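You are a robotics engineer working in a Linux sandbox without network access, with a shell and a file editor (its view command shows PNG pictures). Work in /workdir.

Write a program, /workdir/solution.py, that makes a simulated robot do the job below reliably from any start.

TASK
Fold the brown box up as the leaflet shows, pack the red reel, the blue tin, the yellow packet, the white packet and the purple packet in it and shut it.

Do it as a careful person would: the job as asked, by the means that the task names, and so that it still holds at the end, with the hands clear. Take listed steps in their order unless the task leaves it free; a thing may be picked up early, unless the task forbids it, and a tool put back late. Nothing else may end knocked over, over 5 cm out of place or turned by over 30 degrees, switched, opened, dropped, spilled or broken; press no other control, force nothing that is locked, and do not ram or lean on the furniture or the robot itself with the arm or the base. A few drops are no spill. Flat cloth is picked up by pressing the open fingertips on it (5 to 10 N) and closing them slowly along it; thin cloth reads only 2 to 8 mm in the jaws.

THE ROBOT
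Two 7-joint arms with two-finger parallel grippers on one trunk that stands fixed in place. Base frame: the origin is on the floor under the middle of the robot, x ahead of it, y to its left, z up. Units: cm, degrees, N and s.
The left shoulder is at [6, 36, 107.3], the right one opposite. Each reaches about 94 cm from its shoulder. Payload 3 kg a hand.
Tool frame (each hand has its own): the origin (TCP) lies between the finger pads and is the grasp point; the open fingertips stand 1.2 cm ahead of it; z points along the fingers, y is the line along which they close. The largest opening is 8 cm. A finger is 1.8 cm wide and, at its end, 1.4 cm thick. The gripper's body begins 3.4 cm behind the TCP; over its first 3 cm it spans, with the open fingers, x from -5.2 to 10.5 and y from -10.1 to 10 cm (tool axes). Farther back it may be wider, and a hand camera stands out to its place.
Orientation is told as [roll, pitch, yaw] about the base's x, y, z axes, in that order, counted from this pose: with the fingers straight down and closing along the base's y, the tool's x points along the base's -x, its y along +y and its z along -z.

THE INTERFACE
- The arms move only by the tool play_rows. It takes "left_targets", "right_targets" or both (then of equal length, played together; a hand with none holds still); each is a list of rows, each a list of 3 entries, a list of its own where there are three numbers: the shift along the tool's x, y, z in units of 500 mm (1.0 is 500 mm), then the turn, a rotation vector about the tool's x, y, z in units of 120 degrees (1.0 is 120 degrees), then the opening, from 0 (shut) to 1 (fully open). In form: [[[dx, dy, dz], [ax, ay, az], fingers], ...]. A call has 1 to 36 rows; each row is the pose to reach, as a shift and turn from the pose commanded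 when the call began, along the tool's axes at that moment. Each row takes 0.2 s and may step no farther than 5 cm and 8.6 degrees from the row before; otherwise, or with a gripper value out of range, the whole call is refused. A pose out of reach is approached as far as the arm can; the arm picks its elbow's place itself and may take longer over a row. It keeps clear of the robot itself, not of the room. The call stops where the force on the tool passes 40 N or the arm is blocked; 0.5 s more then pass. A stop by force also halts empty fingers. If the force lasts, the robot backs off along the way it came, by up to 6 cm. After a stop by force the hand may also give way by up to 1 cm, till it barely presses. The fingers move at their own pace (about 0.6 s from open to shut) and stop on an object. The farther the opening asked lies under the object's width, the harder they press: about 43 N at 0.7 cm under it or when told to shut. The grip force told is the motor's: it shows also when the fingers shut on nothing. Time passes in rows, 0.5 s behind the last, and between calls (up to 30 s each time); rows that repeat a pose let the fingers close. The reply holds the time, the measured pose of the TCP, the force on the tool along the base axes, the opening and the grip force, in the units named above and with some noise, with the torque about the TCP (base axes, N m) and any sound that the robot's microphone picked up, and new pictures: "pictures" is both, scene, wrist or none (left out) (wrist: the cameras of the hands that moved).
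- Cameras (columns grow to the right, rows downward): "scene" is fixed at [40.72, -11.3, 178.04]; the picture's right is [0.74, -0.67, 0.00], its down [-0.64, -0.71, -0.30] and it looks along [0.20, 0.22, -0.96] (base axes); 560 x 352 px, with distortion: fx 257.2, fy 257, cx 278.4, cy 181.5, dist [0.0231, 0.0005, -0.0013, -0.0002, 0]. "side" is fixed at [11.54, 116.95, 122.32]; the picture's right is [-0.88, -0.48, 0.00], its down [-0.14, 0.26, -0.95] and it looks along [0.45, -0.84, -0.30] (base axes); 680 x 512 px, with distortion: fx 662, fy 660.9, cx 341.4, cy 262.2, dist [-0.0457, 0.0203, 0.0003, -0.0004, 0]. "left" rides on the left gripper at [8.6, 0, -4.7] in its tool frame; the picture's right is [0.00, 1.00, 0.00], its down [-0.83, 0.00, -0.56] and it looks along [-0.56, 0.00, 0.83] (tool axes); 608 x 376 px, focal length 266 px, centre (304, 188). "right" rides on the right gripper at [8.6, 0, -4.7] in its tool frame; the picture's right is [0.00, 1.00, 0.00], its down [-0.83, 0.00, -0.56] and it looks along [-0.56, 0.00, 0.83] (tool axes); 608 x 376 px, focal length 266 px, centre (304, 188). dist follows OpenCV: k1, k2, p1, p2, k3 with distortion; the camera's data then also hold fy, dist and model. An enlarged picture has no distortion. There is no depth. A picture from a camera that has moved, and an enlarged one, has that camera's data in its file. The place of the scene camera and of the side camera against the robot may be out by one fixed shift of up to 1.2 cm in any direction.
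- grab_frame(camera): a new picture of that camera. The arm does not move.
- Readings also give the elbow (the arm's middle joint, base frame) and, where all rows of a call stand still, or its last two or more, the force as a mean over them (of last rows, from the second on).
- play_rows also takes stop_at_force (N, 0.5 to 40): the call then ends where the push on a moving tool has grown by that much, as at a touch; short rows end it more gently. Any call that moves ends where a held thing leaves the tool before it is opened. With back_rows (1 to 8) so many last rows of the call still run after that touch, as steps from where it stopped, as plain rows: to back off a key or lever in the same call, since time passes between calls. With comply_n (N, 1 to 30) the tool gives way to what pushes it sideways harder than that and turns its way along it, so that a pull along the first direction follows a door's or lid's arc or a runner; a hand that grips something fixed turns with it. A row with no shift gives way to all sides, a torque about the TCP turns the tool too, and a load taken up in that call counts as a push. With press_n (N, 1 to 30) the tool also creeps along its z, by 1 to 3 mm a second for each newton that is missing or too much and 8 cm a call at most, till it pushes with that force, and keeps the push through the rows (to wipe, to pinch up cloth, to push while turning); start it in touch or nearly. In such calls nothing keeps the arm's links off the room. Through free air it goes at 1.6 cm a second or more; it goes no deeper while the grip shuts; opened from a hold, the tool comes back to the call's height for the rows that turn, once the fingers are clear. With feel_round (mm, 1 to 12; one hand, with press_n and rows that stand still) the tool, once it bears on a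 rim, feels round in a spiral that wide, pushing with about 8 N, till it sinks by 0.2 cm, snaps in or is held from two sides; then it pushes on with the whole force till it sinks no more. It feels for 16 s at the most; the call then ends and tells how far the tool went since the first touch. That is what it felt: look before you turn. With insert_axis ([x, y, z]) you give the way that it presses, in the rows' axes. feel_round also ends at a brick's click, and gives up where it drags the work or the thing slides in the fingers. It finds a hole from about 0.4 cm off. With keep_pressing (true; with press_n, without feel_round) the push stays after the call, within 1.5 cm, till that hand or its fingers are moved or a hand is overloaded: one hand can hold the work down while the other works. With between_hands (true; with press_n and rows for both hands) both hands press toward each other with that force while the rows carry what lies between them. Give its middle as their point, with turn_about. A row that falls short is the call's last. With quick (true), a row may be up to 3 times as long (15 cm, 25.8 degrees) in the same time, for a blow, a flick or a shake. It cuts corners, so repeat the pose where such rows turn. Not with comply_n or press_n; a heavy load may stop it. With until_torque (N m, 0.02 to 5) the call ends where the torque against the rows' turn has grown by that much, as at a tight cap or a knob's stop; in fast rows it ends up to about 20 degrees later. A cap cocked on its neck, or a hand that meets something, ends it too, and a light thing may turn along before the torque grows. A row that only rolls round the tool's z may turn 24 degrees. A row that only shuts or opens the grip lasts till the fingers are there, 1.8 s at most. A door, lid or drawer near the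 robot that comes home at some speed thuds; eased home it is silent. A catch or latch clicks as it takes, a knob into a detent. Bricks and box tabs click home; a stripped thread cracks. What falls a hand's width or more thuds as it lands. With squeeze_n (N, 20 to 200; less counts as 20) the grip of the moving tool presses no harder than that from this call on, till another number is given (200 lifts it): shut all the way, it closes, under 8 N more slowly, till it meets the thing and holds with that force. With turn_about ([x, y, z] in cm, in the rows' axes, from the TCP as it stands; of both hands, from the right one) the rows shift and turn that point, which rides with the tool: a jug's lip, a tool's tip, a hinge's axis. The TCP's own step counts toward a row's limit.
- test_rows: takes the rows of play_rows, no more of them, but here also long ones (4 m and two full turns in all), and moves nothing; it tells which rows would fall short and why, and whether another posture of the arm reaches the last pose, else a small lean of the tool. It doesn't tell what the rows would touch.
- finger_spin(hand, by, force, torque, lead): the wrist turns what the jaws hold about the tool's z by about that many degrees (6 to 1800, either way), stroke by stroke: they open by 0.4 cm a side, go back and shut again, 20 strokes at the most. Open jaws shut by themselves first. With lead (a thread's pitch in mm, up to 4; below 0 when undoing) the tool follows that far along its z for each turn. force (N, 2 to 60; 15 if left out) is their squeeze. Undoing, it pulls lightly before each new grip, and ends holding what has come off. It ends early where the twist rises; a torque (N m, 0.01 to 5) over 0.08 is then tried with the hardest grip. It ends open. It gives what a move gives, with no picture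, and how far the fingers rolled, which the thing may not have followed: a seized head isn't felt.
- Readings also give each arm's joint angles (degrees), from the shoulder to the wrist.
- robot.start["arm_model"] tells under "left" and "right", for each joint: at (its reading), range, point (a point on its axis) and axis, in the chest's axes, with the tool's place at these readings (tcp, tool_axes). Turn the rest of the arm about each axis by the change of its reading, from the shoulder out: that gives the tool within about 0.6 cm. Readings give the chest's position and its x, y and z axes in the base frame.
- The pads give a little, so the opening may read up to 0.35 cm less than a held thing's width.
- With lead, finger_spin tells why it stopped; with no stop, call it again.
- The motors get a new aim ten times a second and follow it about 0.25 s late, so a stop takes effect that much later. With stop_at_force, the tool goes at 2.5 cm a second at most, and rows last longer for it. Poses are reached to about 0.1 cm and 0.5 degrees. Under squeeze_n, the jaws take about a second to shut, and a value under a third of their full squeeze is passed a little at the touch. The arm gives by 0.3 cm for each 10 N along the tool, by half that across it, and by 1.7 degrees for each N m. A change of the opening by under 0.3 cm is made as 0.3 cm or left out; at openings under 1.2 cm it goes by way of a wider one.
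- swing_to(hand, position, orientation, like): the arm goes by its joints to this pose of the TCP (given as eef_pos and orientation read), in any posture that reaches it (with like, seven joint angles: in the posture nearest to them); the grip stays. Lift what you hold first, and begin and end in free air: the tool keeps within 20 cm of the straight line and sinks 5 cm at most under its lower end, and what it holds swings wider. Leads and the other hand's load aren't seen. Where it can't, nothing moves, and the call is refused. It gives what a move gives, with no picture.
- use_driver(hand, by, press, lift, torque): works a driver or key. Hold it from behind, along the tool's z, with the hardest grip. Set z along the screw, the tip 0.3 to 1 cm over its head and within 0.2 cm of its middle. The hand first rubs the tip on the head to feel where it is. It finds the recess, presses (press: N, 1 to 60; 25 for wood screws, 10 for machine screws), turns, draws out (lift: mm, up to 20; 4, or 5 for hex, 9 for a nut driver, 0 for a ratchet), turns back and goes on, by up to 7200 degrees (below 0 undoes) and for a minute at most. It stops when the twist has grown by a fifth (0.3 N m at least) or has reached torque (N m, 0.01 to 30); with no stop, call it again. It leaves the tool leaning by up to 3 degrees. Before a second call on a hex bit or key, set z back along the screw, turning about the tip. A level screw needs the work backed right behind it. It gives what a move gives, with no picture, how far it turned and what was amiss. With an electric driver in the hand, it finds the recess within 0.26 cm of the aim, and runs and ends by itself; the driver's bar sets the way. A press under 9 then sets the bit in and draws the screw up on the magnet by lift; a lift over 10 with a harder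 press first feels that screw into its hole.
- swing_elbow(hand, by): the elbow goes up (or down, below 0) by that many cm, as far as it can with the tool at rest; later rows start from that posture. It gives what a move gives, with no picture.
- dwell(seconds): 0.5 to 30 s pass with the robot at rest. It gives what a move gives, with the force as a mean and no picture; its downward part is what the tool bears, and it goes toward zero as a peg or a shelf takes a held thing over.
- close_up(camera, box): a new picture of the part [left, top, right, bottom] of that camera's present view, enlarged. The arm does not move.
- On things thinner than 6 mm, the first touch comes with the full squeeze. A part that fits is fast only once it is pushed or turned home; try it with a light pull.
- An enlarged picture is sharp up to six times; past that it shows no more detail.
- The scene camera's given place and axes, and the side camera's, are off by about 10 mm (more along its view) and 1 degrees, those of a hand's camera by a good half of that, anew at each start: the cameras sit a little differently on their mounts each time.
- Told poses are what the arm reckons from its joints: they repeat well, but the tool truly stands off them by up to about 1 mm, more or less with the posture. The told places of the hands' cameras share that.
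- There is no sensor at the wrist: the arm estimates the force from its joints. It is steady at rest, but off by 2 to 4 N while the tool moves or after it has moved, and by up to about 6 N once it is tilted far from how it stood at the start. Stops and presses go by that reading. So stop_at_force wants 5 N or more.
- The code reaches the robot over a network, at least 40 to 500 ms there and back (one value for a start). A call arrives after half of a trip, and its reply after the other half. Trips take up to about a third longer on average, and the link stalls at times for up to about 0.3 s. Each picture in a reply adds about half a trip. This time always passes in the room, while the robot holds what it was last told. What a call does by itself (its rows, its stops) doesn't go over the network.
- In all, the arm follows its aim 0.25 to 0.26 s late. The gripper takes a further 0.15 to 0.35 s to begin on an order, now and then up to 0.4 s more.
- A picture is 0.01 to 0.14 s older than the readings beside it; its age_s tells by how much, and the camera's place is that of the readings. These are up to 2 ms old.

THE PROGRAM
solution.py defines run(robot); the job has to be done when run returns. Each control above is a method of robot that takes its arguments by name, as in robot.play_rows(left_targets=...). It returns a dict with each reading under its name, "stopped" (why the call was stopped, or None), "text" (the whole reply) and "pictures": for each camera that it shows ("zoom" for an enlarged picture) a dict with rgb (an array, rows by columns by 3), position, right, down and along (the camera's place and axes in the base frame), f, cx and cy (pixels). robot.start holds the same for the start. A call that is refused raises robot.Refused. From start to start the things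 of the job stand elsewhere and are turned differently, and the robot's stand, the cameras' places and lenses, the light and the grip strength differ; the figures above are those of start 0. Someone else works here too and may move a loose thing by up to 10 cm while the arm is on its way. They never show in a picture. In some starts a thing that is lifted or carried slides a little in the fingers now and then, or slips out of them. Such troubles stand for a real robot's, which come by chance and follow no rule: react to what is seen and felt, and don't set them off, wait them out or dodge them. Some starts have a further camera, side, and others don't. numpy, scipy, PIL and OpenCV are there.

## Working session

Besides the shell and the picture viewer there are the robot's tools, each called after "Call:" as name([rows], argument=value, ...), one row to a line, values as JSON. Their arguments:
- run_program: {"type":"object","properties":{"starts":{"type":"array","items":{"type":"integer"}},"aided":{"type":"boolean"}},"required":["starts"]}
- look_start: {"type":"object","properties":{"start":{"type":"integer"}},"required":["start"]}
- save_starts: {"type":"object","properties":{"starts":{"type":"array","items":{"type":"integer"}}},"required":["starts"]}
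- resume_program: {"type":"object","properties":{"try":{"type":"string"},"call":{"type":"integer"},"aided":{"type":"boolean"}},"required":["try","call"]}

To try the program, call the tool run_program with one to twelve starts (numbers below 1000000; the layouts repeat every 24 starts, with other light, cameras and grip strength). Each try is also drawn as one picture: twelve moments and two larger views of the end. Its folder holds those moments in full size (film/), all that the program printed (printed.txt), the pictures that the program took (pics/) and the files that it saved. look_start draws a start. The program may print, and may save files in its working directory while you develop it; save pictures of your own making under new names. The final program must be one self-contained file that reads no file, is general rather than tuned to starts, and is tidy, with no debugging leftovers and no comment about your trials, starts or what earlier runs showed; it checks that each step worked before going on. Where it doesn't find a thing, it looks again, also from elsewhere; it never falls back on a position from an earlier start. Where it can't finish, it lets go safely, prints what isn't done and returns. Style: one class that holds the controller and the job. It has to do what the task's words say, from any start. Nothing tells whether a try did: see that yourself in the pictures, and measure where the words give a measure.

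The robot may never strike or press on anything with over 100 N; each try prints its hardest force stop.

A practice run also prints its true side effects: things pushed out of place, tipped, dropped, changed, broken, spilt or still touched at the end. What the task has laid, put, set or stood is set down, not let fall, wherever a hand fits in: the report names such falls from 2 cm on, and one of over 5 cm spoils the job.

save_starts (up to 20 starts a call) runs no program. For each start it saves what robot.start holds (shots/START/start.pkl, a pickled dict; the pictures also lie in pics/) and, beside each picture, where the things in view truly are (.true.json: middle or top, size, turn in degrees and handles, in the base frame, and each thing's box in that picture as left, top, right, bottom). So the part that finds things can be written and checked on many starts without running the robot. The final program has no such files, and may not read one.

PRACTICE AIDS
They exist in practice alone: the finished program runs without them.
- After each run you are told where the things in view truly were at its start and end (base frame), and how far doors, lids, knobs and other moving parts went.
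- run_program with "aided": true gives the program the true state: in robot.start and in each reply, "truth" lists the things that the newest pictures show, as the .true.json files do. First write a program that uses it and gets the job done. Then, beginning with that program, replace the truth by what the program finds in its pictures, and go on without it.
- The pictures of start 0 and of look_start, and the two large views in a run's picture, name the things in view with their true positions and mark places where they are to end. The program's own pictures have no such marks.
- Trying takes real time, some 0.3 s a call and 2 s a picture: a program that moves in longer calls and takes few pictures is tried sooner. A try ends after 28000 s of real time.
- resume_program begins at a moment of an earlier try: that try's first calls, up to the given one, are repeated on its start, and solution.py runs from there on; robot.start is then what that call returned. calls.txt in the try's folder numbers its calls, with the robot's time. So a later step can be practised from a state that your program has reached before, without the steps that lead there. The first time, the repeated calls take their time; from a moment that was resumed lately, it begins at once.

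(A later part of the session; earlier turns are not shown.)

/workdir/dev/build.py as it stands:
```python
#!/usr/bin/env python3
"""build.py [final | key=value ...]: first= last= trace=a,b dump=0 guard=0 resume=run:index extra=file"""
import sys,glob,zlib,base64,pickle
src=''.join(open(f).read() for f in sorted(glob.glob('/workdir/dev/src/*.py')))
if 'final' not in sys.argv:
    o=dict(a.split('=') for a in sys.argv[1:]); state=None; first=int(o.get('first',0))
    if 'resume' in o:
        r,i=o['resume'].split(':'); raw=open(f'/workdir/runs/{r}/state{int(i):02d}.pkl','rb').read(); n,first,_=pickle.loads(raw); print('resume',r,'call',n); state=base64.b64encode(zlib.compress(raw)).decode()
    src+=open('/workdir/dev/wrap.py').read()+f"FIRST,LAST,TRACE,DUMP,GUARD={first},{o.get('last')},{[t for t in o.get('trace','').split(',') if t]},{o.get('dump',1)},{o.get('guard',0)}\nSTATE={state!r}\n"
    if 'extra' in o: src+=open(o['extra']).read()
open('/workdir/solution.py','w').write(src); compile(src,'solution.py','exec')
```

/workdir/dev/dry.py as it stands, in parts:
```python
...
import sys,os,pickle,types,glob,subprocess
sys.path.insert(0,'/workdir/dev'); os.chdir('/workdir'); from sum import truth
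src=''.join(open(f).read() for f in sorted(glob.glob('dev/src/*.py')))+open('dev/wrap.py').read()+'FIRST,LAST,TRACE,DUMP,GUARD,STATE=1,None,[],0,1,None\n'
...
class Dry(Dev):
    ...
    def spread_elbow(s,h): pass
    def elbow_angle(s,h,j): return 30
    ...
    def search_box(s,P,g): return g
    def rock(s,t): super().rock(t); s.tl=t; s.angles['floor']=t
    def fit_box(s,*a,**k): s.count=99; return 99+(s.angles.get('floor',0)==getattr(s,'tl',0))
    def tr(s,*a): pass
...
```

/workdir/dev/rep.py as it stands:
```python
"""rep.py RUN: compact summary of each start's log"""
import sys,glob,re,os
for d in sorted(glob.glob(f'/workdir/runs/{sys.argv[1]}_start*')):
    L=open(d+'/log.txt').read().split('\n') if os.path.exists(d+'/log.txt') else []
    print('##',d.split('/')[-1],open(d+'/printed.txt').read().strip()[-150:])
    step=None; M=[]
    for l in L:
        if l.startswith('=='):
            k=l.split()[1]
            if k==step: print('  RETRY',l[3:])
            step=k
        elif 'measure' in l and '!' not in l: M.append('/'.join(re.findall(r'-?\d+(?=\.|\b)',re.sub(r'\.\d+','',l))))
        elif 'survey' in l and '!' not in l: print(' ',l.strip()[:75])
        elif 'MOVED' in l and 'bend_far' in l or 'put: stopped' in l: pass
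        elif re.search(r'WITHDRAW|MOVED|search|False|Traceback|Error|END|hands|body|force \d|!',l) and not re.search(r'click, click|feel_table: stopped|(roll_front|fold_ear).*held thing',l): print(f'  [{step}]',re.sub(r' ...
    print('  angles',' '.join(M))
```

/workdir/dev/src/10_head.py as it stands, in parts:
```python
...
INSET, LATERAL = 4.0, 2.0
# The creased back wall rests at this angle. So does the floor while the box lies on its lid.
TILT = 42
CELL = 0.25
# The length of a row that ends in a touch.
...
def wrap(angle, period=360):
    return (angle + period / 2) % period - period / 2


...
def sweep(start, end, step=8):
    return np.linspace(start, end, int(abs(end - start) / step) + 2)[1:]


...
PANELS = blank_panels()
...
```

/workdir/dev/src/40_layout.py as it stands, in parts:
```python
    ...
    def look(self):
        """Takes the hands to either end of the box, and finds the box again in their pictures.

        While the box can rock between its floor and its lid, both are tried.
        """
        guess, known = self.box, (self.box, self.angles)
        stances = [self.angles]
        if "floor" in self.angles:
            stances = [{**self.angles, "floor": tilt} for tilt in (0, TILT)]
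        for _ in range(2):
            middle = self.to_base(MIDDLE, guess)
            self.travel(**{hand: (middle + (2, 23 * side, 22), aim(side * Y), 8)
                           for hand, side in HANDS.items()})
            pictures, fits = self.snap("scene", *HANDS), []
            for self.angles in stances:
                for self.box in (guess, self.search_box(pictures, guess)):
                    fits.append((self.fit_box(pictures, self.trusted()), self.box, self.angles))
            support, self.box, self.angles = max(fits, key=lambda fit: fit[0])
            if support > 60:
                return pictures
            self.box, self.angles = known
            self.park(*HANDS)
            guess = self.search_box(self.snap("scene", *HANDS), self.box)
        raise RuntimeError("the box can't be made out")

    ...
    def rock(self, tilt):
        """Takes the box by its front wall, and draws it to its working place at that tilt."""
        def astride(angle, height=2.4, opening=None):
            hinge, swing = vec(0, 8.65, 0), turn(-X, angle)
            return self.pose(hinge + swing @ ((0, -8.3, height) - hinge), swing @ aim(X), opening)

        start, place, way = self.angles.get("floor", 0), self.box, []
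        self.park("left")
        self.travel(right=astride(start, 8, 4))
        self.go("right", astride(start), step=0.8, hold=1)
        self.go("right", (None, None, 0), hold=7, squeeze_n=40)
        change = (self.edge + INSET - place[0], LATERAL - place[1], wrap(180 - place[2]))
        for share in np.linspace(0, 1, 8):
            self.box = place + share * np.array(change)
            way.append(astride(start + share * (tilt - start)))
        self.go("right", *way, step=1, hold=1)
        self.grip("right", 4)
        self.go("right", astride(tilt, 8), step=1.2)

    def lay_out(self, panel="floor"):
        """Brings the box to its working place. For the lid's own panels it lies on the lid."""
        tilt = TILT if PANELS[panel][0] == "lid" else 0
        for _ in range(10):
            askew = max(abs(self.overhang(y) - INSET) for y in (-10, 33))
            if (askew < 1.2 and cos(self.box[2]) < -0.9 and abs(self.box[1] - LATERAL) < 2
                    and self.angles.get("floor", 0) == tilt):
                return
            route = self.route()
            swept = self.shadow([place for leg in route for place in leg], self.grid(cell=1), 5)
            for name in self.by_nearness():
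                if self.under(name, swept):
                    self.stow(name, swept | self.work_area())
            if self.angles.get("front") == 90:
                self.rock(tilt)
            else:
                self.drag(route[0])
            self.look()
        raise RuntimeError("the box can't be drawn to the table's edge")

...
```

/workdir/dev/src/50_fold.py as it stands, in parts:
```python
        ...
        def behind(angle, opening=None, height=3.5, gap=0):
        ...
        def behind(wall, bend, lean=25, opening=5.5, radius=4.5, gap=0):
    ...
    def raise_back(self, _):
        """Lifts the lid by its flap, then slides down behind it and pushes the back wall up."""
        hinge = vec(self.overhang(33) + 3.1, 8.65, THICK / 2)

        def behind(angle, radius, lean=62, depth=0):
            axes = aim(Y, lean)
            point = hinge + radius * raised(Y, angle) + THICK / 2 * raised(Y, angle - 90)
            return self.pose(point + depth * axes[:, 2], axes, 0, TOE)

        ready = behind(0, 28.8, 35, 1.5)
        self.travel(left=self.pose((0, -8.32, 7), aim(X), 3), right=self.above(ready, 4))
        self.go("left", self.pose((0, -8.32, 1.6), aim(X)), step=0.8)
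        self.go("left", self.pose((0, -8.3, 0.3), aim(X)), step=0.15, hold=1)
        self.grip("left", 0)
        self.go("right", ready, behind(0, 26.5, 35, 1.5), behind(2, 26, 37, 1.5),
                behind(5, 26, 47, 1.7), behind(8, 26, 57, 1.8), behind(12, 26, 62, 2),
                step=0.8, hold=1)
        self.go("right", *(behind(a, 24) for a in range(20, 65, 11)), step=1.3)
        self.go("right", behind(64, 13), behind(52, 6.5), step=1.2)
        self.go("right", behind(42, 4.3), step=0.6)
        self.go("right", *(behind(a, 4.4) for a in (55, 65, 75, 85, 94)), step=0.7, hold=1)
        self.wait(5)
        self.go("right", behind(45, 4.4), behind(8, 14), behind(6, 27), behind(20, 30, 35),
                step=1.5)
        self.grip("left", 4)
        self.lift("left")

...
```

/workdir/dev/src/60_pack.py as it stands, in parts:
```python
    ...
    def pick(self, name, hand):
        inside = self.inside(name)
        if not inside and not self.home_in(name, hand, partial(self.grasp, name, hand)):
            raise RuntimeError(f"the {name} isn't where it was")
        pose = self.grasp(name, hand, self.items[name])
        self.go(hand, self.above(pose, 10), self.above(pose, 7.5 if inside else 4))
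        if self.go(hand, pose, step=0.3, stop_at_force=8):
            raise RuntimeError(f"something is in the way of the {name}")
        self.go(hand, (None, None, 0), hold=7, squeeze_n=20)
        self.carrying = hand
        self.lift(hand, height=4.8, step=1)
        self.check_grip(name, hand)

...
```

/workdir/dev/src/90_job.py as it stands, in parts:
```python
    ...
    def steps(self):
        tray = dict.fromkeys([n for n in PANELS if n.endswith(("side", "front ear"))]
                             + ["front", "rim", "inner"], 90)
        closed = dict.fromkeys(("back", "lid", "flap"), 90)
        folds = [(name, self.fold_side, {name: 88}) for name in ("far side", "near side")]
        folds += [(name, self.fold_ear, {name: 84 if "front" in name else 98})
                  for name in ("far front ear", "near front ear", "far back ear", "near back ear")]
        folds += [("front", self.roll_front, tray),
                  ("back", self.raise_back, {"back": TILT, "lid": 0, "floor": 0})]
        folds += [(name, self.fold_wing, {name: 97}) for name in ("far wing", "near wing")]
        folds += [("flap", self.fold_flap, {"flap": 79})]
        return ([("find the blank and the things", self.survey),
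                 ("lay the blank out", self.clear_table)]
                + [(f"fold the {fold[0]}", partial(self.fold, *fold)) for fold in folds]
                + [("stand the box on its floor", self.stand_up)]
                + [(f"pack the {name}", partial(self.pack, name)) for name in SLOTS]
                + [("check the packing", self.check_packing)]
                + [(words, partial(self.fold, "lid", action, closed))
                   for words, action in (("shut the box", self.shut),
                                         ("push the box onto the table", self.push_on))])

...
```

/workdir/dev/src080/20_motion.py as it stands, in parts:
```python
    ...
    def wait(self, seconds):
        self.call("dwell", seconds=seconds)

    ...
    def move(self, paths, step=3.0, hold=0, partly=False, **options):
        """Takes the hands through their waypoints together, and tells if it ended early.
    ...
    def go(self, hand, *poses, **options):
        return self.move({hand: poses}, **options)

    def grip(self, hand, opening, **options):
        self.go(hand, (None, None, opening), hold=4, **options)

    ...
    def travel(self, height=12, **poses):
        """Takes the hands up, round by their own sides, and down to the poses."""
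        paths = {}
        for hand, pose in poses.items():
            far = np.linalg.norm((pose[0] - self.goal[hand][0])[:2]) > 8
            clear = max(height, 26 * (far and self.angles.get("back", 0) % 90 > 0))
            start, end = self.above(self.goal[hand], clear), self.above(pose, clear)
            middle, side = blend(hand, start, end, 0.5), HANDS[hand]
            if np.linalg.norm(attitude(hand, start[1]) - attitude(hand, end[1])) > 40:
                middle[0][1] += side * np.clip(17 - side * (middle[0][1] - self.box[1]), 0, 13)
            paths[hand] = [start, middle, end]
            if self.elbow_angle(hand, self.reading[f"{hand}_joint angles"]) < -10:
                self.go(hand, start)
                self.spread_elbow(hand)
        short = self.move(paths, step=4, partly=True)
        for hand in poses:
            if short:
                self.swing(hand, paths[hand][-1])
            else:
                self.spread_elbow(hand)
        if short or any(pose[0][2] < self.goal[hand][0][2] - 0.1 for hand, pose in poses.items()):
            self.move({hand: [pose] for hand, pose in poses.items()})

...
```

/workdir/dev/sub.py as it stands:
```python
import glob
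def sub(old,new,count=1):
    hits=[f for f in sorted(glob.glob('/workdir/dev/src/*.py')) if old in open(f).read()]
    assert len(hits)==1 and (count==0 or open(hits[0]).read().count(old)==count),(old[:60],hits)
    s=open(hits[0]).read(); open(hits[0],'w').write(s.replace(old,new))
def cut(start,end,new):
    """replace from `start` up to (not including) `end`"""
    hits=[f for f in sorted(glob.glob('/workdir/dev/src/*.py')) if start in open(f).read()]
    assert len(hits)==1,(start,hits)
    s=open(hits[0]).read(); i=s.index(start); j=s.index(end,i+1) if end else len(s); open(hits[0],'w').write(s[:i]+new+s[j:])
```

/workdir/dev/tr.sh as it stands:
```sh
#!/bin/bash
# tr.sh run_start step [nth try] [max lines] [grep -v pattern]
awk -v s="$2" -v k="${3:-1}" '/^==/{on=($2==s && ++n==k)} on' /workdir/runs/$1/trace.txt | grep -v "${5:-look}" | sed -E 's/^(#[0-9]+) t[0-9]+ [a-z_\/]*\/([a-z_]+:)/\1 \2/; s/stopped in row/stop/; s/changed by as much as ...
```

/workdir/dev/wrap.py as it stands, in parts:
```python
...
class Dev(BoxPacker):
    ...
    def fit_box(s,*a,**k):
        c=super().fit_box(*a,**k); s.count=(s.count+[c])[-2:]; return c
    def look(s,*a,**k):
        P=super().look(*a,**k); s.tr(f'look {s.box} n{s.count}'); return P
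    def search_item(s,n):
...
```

```bash
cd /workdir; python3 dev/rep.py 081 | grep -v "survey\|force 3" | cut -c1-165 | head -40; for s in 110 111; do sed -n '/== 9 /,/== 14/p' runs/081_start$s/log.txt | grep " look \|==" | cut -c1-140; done
```

```text
## 081_start110 The box is folded, packed and shut.
  [3] #101 ! fold_side/crease: stopped in row 7 (right hand): passed its limit at 40 N
  [3] #104 WITHDRAW a hand was stopped ['f', 'fold', 'fold_side', 'crease', 'go', 'move']
  [3] #106 ! withdraw/withdraw/lift: left hand out of reach: row 3 (row 3: the arm would meet the other arm; short by 0.3 cm and 0.0 degrees)
  RETRY 3 fold the near side (call 110, t 277)
  [8] #219 ! roll_front/latch_front: stopped in row 9 (left hand): passed its limit at 43 N
  [10] #271 MOVED brown box [56.1, 1.9, 74.2] -> [55.2, -0.3, 79.9] in lay_out/rock
  [10] #318 MOVED brown box [55.1, -1.4, 82.1] -> [55.1, 0.2, 79.2] in fold_wing/crease
  [10] #323 WITHDRAW the far wing doesn't stay folded ['attempt', 'f', 'fold']
  RETRY 10 fold the far wing (call 328, t 796)
  [11] #352 MOVED brown box [55.0, 0.0, 79.1] -> [55.1, 1.8, 79.7] in lay_out/rock
  [11] #353 MOVED brown box [55.1, 1.8, 79.7] -> [55.3, -0.2, 79.7] in lay_out/rock
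  [11] #369 MOVED brown box [55.2, -1.6, 82.1] -> [55.2, 0.0, 79.2] in fold_wing/crease
  [11] #370 ! look/look/travel: left hand out of reach: row 3 (row 3: the arm would meet the other arm; short by 2.4 cm and 0.0 degrees)
  [11] #370 WITHDRAW a pose is out of reach ['fold', 'look', 'look', 'travel', 'go', 'move']
  RETRY 11 fold the near wing (call 377, t 920)
  [11] #391 MOVED brown box [55.1, -1.0, 81.1] -> [55.1, 1.6, 75.1] in fold_wing/crease
  [12] #402 MOVED brown box [55.2, 1.7, 74.2] -> [55.2, -0.3, 79.9] in lay_out/rock
  [12] #418 MOVED brown box [55.1, -1.2, 81.7] -> [55.3, 1.0, 76.3] in fold_flap/crease
  [14] #433 MOVED red reel [65.3, 31.1, 74.9] -> [67.0, 23.9, 74.9] in pack/bring/pick
  [14] #436 WITHDRAW the red reel isn't in the fingers ['pack', 'bring', 'pick', 'check_grip']
  [14] #447 look_inside red reel False [ 55.41   0.13 180.02] [67.0, 23.9, 74.9] 44.0 0 score 0.00 [0. 0.]
  [14] search red reel
  [21] END call 596 t 1418
  angles 84/85 72 84 84/83 84/84 92 92 92/89 56 84/95 88/95 92/95 76/95 96/97 76/69 92/91 72/88 92/92 76/87
## 081_start111 The box is folded, packed and shut.
  [5] #119 ! fold_ear: stopped in row 10 (right hand): passed its limit at 40 N
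  [5] #122 WITHDRAW a hand was stopped ['attempt', 'f', 'fold', 'fold_ear', 'go', 'move']
  RETRY 5 fold the near front ear (call 128, t 320)
  [8] #222 ! roll_front/latch_front: stopped in row 9 (left hand): passed its limit at 41 N
  [10] #264 MOVED brown box [51.0, 1.9, 74.2] -> [50.1, -0.3, 79.9] in lay_out/rock
  [10] #312 MOVED brown box [50.1, -1.5, 82.2] -> [50.0, 0.1, 79.1] in fold_wing/crease
  [11] #327 MOVED brown box [50.0, -1.2, 81.6] -> [50.1, 1.6, 75.3] in fold_wing/crease
  [12] #339 MOVED brown box [50.2, 1.5, 74.2] -> [50.1, -0.3, 79.9] in lay_out/rock
  [12] #356 MOVED brown box [50.1, -1.5, 82.1] -> [50.6, 0.6, 76.6] in fold_flap/crease
  [13] #373 MOVED brown box [50.8, -0.7, 74.2] -> [50.2, 2.0, 74.2] in stand_up/lay_out/rock
  [21] END call 524 t 1386
  angles 88/85 80 80/84 28/30 80/80 92 92 92/89 56 88/96 96/98 76/69 88/88 104/90 92/92 72/87
== 9 fold the back (call 246, t 583)
  #265 t636 look [ 56.     1.89 179.27] n[53, 51] [56.0, 1.9, 74.1] 179.0 0 BaWa=91 Li=26 LiFl=1
== 10 fold the far wing (call 265, t 636)
  #279 t670 look [ 55.11   2.29 180.06] n[181, 180] [55.2, 0.0, 79.5] 180.0 39 BaWa=42 Li=22 rBaEa=94
  #295 t714 look [ 55.01   2.47 181.31] n[50, 17] [55.0, 2.5, 74.1] -179.0 0 BaWa=33 lBaEa=94 lLiWi=24 Li=19 rLiWi=1
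  #309 t748 look [ 55.05   2.49 180.38] n[177, 178] [55.1, 0.0, 79.5] -180.0 39 BaWa=35
  #323 t785 look [ 55.16   3.95 180.14] n[164, 164] [55.1, 0.1, 79.3] -180.0 36 BaWa=36 lLiWi=96 Li=15
== 10 fold the far wing (call 328, t 796)
  #333 t802 look [ 54.91   2.6  181.17] n[144, 171] [55.1, 0.1, 79.3] -180.0 36 
  #347 t838 look [ 55.     4.02 181.25] n[132, 108] [55.0, 0.0, 79.1] -180.0 35 BaWa=35
== 11 fold the near wing (call 347, t 838)
  #360 t868 look [ 55.1    2.01 180.08] n[166, 166] [55.2, -0.2, 79.6] 180.0 39 InWa=92 Li=19 WaTo=88
== 11 fold the near wing (call 377, t 920)
  #382 t927 look [ 55.23   3.79 180.22] n[141, 144] [55.2, -0.1, 79.3] -180.0 36 
  #396 t963 look [ 55.12   1.73 180.25] n[46, 10] [55.1, 1.7, 74.1] -180.0 0 BaWa=31 rLiWi=98
== 12 fold the flap (call 396, t 963)
  #409 t995 look [ 55.06   2.39 180.64] n[178, 178] [55.2, 0.0, 79.5] -180.0 39 Li=17
  #424 t1035 look [ 55.41   0.14 180.03] n[50, 17] [55.5, 0.1, 74.1] 180.0 0 BaWa=34 Li=16 LiFl=69
== 13 stand the box on its floor (call 424, t 1035)
  #428 t1038 look [ 55.41   0.16 179.99] n[56, 68] [55.5, 0.1, 74.1] 180.0 0 
== 14 pack the red reel (call 428, t 1038)
== 9 fold the back (call 236, t 586)
  #257 t650 look [ 50.87   1.95 179.96] n[53, 56] [51.0, 1.9, 74.1] 180.0 0 BaWa=90 Li=28 LiFl=1
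== 10 fold the far wing (call 257, t 650)
  #272 t692 look [ 50.05   2.32 180.28] n[172, 172] [50.1, 0.0, 79.5] 180.0 38 BaWa=42 lBaEa=95 Li=24 rBaEa=95
  #288 t741 look [ 49.73   2.51 181.83] n[34, 34] [49.8, 2.5, 74.1] -178.0 0 BaWa=33 lLiWi=25 Li=21 rLiWi=1
  #303 t782 look [ 50.05   2.75 180.24] n[182, 182] [50.1, 0.1, 79.5] 180.0 38 BaWa=35 InWa=91 WaTo=88
  #317 t822 look [ 49.92   3.58 181.28] n[142, 142] [50.0, 0.0, 79.3] -180.0 36 BaWa=36 lLiWi=96 Li=16
== 11 fold the near wing (call 317, t 822)
  #332 t869 look [ 50.03   1.56 179.9 ] n[78, 36] [50.1, 1.6, 74.1] 180.0 0 BaWa=31 lBaEa=92 Li=18 rLiWi=98
== 12 fold the flap (call 332, t 869)
  #347 t911 look [ 50.05   2.36 180.2 ] n[179, 179] [50.1, 0.0, 79.5] 180.0 38 
  #362 t955 look [ 50.68  -0.64 179.03] n[82, 83] [50.8, -0.6, 74.1] 179.0 0 BaWa=34 LiFl=70
== 13 stand the box on its floor (call 362, t 955)
  #366 t959 look [ 50.67  -0.64 179.01] n[52, 49] [50.8, -0.6, 74.1] 179.0 0 
  #380 t998 look [ 50.04   1.96 180.28] n[59, 61] [50.2, 2.0, 74.1] 180.0 0 BaWa=33 InWa=92 Li=19 WaTo=87
== 14 pack the red reel (call 380, t 998)
```

```bash
cd /workdir; W=150 dev/tr.sh 081_start111 9 1 20 | tail -14; W=150 dev/tr.sh 081_start111 10 1 30 | tail -27
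```

```text
#238 swing:388 R(7.5,37.3,11.0) F-1,0,0 w0.0 e32 
#239 t597 travel:334 L(-0.0,-8.3,7.0) F2,-2,-1 w2.9 e20 R(7.4,37.3,3.1) F0,-1,0 w0.0 e33 
#240 t599 raise_back:1221 L(0.0,-8.3,1.5) F1,-2,-1 w2.9 e21 
#241 t602 raise_back:1222 L(-0.0,-8.2,1.0) F5,-1,17 w2.9 e21 B50.7,1.8,74.1,179,0 
#242 t605 grip:1223 L(-0.0,-8.2,1.0) F5,-3,17 w0.9 e21 B50.8,1.8,74.2,179,0 
#243 t610 raise_back:1224 R(7.4,32.8,3.7) F-1,0,0 w0.0 e54 B50.8,1.8,74.2,180,0 
#244 t615 raise_back:1227 R(7.4,19.7,20.8) F-1,2,0 w0.0 e56 B50.8,1.8,74.3,180,1 Li=12
#245 t619 raise_back:1228 R(7.3,13.3,4.3) F-1,2,1 w0.0 e69 B50.9,1.8,74.2,180,0 BaWa=44 Li=40
#246 t621 raise_back:1229 R(7.3,13.1,2.3) F3,19,12 w0.0 e71 B50.9,2.1,74.1,179,0 BaWa=35 Li=31
#247 t624 raise_back:1230 R(7.3,9.0,3.6) F0,4,1 w0.0 e73 B50.9,2.1,74.2,179,0 BaWa=90
#248 t630 wait:1231 L(-0.2,-8.6,1.0) F0,-10,17 w0.9 e21 R(7.3,9.0,3.6) F0,4,1 w0.0 e73 
#249 t636 raise_back:1232 R(7.5,37.6,9.7) F0,0,0 w0.0 e30 B51.0,2.0,74.1,180,0 
#250 t639 grip:1234 L(-0.2,-8.4,1.0) F2,-1,-1 w4.0 e21 B51.0,1.9,74.1,180,0 
#251 t642 lift:1235 L(0.0,-8.4,10.7) F1,-2,-2 w4.0 e18 
#260 swing:388 R(-0.0,-8.3,24.8) F0,-1,0 w4.0 e29 
#261 travel:334 R(0.0,-8.3,8.0) F0,0,0 w4.0 e32 
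#262 t671 rock:870 R(0.0,-8.3,2.4) F0,-1,0 w4.0 e32 
#263 t674 rock:871 R(0.0,-8.3,2.4) F0,1,2 w0.9 e32 B51.0,1.9,74.2,180,0 
#264 t678 rock:876 R(0.0,-2.3,13.2) F0,-2,0 w0.9 e48 B50.1,-0.3,79.9,180,42 
#265 grip:877 R(0.0,-2.3,13.2) F0,0,1 w4.0 e48 B50.1,0.0,79.5,180,38 
#266 t683 rock:878 R(0.1,1.5,17.2) F0,-2,0 w4.0 e52 
#273 travel:327 L(16.6,21.0,25.0) F-2,2,0 w0.0 e-12 R(-11.3,26.1,24.8) F1,1,-1 w3.1 e52 
#274 swing:388 L(16.6,21.0,25.0) F0,0,-1 w0.0 e27 
#275 travel:334 L(16.6,20.9,3.1) F0,2,-1 w0.0 e39 R(-11.3,26.1,1.2) F0,1,0 w3.1 e54 B49.6,-0.6,81.6,-178,48 BaWa=37 Li=14
#276 bend_far:1042 R(-11.3,26.0,0.4) F10,5,30 w3.1 e53 B49.6,-1.0,82.1,-178,51 lLiWi=-0
#277 bend_far:1043 L(9.1,20.9,14.2) F0,0,-3 w0.0 e34 B57.0,-0.9,86.8,-178,61 lLiWi=38 rLiWi=3
#278 bend_far:1046 L(2.7,20.9,19.5) F2,0,-1 w0.0 e34 B61.8,-0.9,87.1,-178,72 lLiWi=59
#279 wait:1047 L(2.7,21.0,19.6) F1,1,-2 w0.0 e34 R(-11.4,26.0,0.4) F9,5,32 w3.1 e53 
#280 bend_far:1048 L(12.2,20.9,8.9) F-1,2,1 w0.0 e36 B54.3,-1.0,85.9,-179,56 lLiWi=24
#281 bend_far:1049 L(14.1,20.9,-2.1) F-1,1,0 w0.0 e40 R(-11.4,26.0,0.4) F0,0,10 w3.1 e53 B52.7,-0.9,84.9,-179,54 lLiWi=16
#282 bend_far:1051 R(-11.3,26.0,2.5) F1,0,0 w3.1 e54 B49.9,-0.4,81.5,-179,48 lLiWi=24
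#283 bend_far:1052 L(16.7,20.9,11.0) F0,0,-2 w0.0 e35 R(-11.3,26.1,10.8) F0,-1,0 w3.1 e53 B49.8,2.2,76.4,-178,15 BaWa=33 Li=16
#289 park:728 L(-0.2,-55.5,27.6) F2,0,0 w8.0 e36 BaWa=35
#290 travel:327 R(-0.0,-8.2,24.9) F0,0,0 w4.1 e-28 
#291 swing:388 R(0.1,-8.3,24.8) F0,-1,0 w4.1 e27 
#292 travel:334 R(-0.1,-8.3,8.0) F0,-1,1 w4.1 e31 
#293 rock:870 R(-0.1,-8.3,2.4) F0,0,1 w4.1 e31 
#294 rock:871 R(-0.1,-8.3,2.5) F0,0,1 w0.9 e31 B49.9,2.5,74.2,-178,0 
#295 rock:876 R(-0.0,-2.3,13.2) F0,0,1 w0.9 e48 B50.2,-0.3,79.9,-180,42 InWa=91
#296 grip:877 R(-0.0,-2.3,13.2) F1,-1,0 w4.0 e48 B50.1,0.1,79.5,180,38 
#297 rock:878 R(-0.1,1.4,17.3) F-1,-1,0 w4.0 e50 
```

```bash
cd /workdir && cat > /tmp/e.py <<'EOF'
import sys; sys.path.insert(0,'/workdir/dev')
from sub import *
sub('"""Lifts the lid by its flap, then slides down behind it and pushes the back wall up."""',
    '"""Lifts the lid by its flap till the back wall stands upright."""')
cut('        self.go("right", *(behind(a, 24) for a in range(20, 65, 11))','        self.grip("left", 4)','''        self.go("right", *(behind(a, 24.3) for a in sweep(12, 102)), step=1.3, hold=1)
        self.wait(5)
        self.go("right", *(behind(a, 24.3) for a in sweep(102, 40)), behind(30, 31, 35), step=1.5)
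''')
sub('''            stances = [{**self.angles, "floor": tilt} for tilt in (0, TILT)]
''','''            stances = [{**self.angles, "floor": 0}]
            stances += [{**self.angles, "floor": tilt, "back": tilt} for tilt in range(28, 55, 2)]
''')
sub('''            for self.angles in stances:
                for self.box in (guess, self.search_box(pictures, guess)):
                    fits.append(''','''            for rough in (guess, self.search_box(pictures, guess)):
                for self.angles in stances:
                    self.box = rough
                    fits.append(''')
sub('''While the box can rock between its floor and its lid, both are tried.''','''While the box may lie on its floor or on its lid, the floor's tilt is sought too.''')
sub('''# The creased back wall rests at this angle. So does the floor while the box lies on its lid.
TILT = 42
''','')
sub('{"back": TILT, "lid": 0, "floor": 0}','{"back": 42, "lid": 0, "floor": 0}')
sub('''        tilt = TILT if PANELS[panel][0] == "lid" else 0
''','''        on_lid = PANELS[panel][0] == "lid"
''')
sub('and self.angles.get("floor", 0) == tilt):','and bool(self.angles.get("floor")) == on_lid):')
sub('self.rock(tilt)','self.rock(self.angles["back"] if on_lid else 0)')
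sub('hold=7, squeeze_n=40)','hold=7, squeeze_n=20)')
sub('''            if self.elbow_angle(hand, self.reading[f"{hand}_joint angles"]) < -10:
                self.go(hand, start)
                self.spread_elbow(hand)
''','''        for hand in poses:
            if self.elbow_angle(hand, self.reading[f"{hand}_joint angles"]) < -10:
                self.move({each: path[:1] for each, path in paths.items()})
                self.spread_elbow(hand)
''')
s=open('/workdir/dev/wrap.py').read()
s=s.replace("s.count=(s.count+[c])[-2:]; return c","s.count=s.count+[(c,s.angles.get('floor',0))]; return c")
s=s.replace("P=super().look(*a,**k); s.tr(f'look {s.box} n{s.count}'); return P","s.count=[]; P=super().look(*a,**k); s.tr(f'look {s.box} n{max(s.count)} other{max([c for c in s.count if bool(c[1])!=bool(max(s.count)[1])],default=0)}'); return P")
open('/workdir/dev/wrap.py','w').write(s)
s=open('/workdir/dev/dry.py').read().replace("s.count=99; return 99+","s.count=[(99,0)]; return 99+"); open('/workdir/dev/dry.py','w').write(s)
EOF
python3 /tmp/e.py
for e in 44 53; do EDGE=$e Q=1 GEO=1 IK=1 python3 dev/dry.py 0 18 2>&1 | grep -v "! " | grep -i "reach\|limit.*\(rock\|wing\|raise\)\|hands\|body\|Error\|box is\|Stopped" | cut -c1-150 | head; done
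for r in 081_start110 080_start100; do W=150 dev/tr.sh $r 3 1 9 | tail -7; done; W=150 dev/tr.sh 080_start104 3 1 9 | tail -7
```

```text
The box is folded, packed and shut.
  limit fold the back right 12 raise_back J4 [-122.   31.  104.  162.    7.   35. -109.]
Stopped, as there is no room for the yellow packet. Not done: lay the blank out, fold the far side, fold the near side, fold the far front ear, fold t
#98 travel:334 L(18.0,-0.0,3.0) F1,-5,1 w3.1 e37 R(-4.6,1.0,1.0) F1,0,0 w7.8 e54 
#99 t250 crease:1072 R(-4.6,1.0,0.4) F7,5,22 w7.8 e54 B55.7,2.2,74.1,-180,0 
#100 t258 crease:1073 L(8.1,0.0,3.3) F1,-4,4 w3.1 e36 B55.8,2.3,74.1,-180,0 rBaEa=-4 rSi=128
#101 t259 crease:1074 L(7.3,0.1,2.9) F0,-4,4 w3.1 e36 B56.1,2.2,74.1,-180,0 rBaEa=-6 rFrEa=-6 rSi=137 ! stop 7 (right hand): passed its limit at 40 N 
#105 grip:1447 L(7.3,0.2,3.1) F0,-3,0 w6.1 e36 B56.6,2.2,74.1,-180,0 rBaEa=-4 rFrEa=-1 rSi=130
#106 lift:1448 L(7.4,0.0,6.2) F0,-5,1 w6.1 e34 q[-17, 41, 57, 133, -110, 50, -55] B56.9,2.2,74.1,-180,0 rBaEa=-1 rSi=76 ! left hand out of reach: row 
#107 grip:1447 R(-4.8,0.9,0.4) F0,0,3 w7.8 e53 rSi=74
#96 swing:385 L(17.9,-0.0,11.0) F2,0,2 w3.1 e28 
#97 travel:331 L(17.9,0.0,2.9) F1,0,2 w3.1 e36 R(-4.4,1.0,1.0) F0,0,2 w8.0 e52 
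#98 t282 crease:1039 R(-4.4,1.0,0.5) F8,7,27 w8.0 e52 
#99 t290 crease:1040 L(8.1,0.1,3.2) F3,3,4 w3.1 e35 B50.7,2.1,74.1,178,0 rBaEa=-5 rSi=130
#100 t292 crease:1041 L(7.4,0.2,2.8) F3,1,9 w3.1 e35 B50.9,2.1,74.1,178,0 rBaEa=-8 rFrEa=-8 rSi=138 ! stop 7 (right hand): passed its limit at 40 N 
#104 grip:1412 L(7.4,0.1,2.9) F2,-1,6 w6.1 e35 B51.2,2.0,74.1,178,0 rBaEa=-5 rFrEa=-1 rSi=134
#105 lift:1413 L(7.4,0.1,7.5) F1,-1,2 w6.1 e30 q[-18, 35, 61, 140, -109, 48, -52] B51.6,2.0,74.1,178,0 rBaEa=-2 rSi=78 ! left hand out of reach: row 5
#103 travel:331 L(17.9,-0.1,3.0) F0,-2,0 w3.1 e31 R(-4.6,1.0,1.0) F0,-1,-1 w8.0 e49 
#104 t260 crease:1039 R(-4.6,1.0,0.4) F6,4,22 w8.0 e49 
#105 t268 crease:1040 L(8.1,0.0,3.2) F2,-2,4 w3.1 e31 B50.3,1.8,74.1,-180,0 rBaEa=-5 rSi=128
#106 t270 crease:1041 L(6.9,0.1,2.4) F14,-4,4 w3.1 e32 B50.6,1.7,74.1,-180,0 rBaEa=-21 rFrEa=-21 rSi=144
#107 wait:1044 L(6.7,0.1,2.4) F12,-3,4 w3.1 e32 R(-5.0,1.0,0.4) F-5,-1,18 w8.0 e49 rBaEa=-24 rFrEa=-24
#108 t279 crease:1046 L(12.4,-0.0,4.0) F-1,-2,-1 w3.1 e30 rBaEa=-10 rFrEa=-10 rSi=85
#109 t281 crease:1048 L(13.2,-0.1,11.1) F0,-1,-2 w3.1 e20 R(-4.6,1.0,10.7) F0,-2,-2 w8.0 e48 B50.5,1.7,74.1,-180,0 
```

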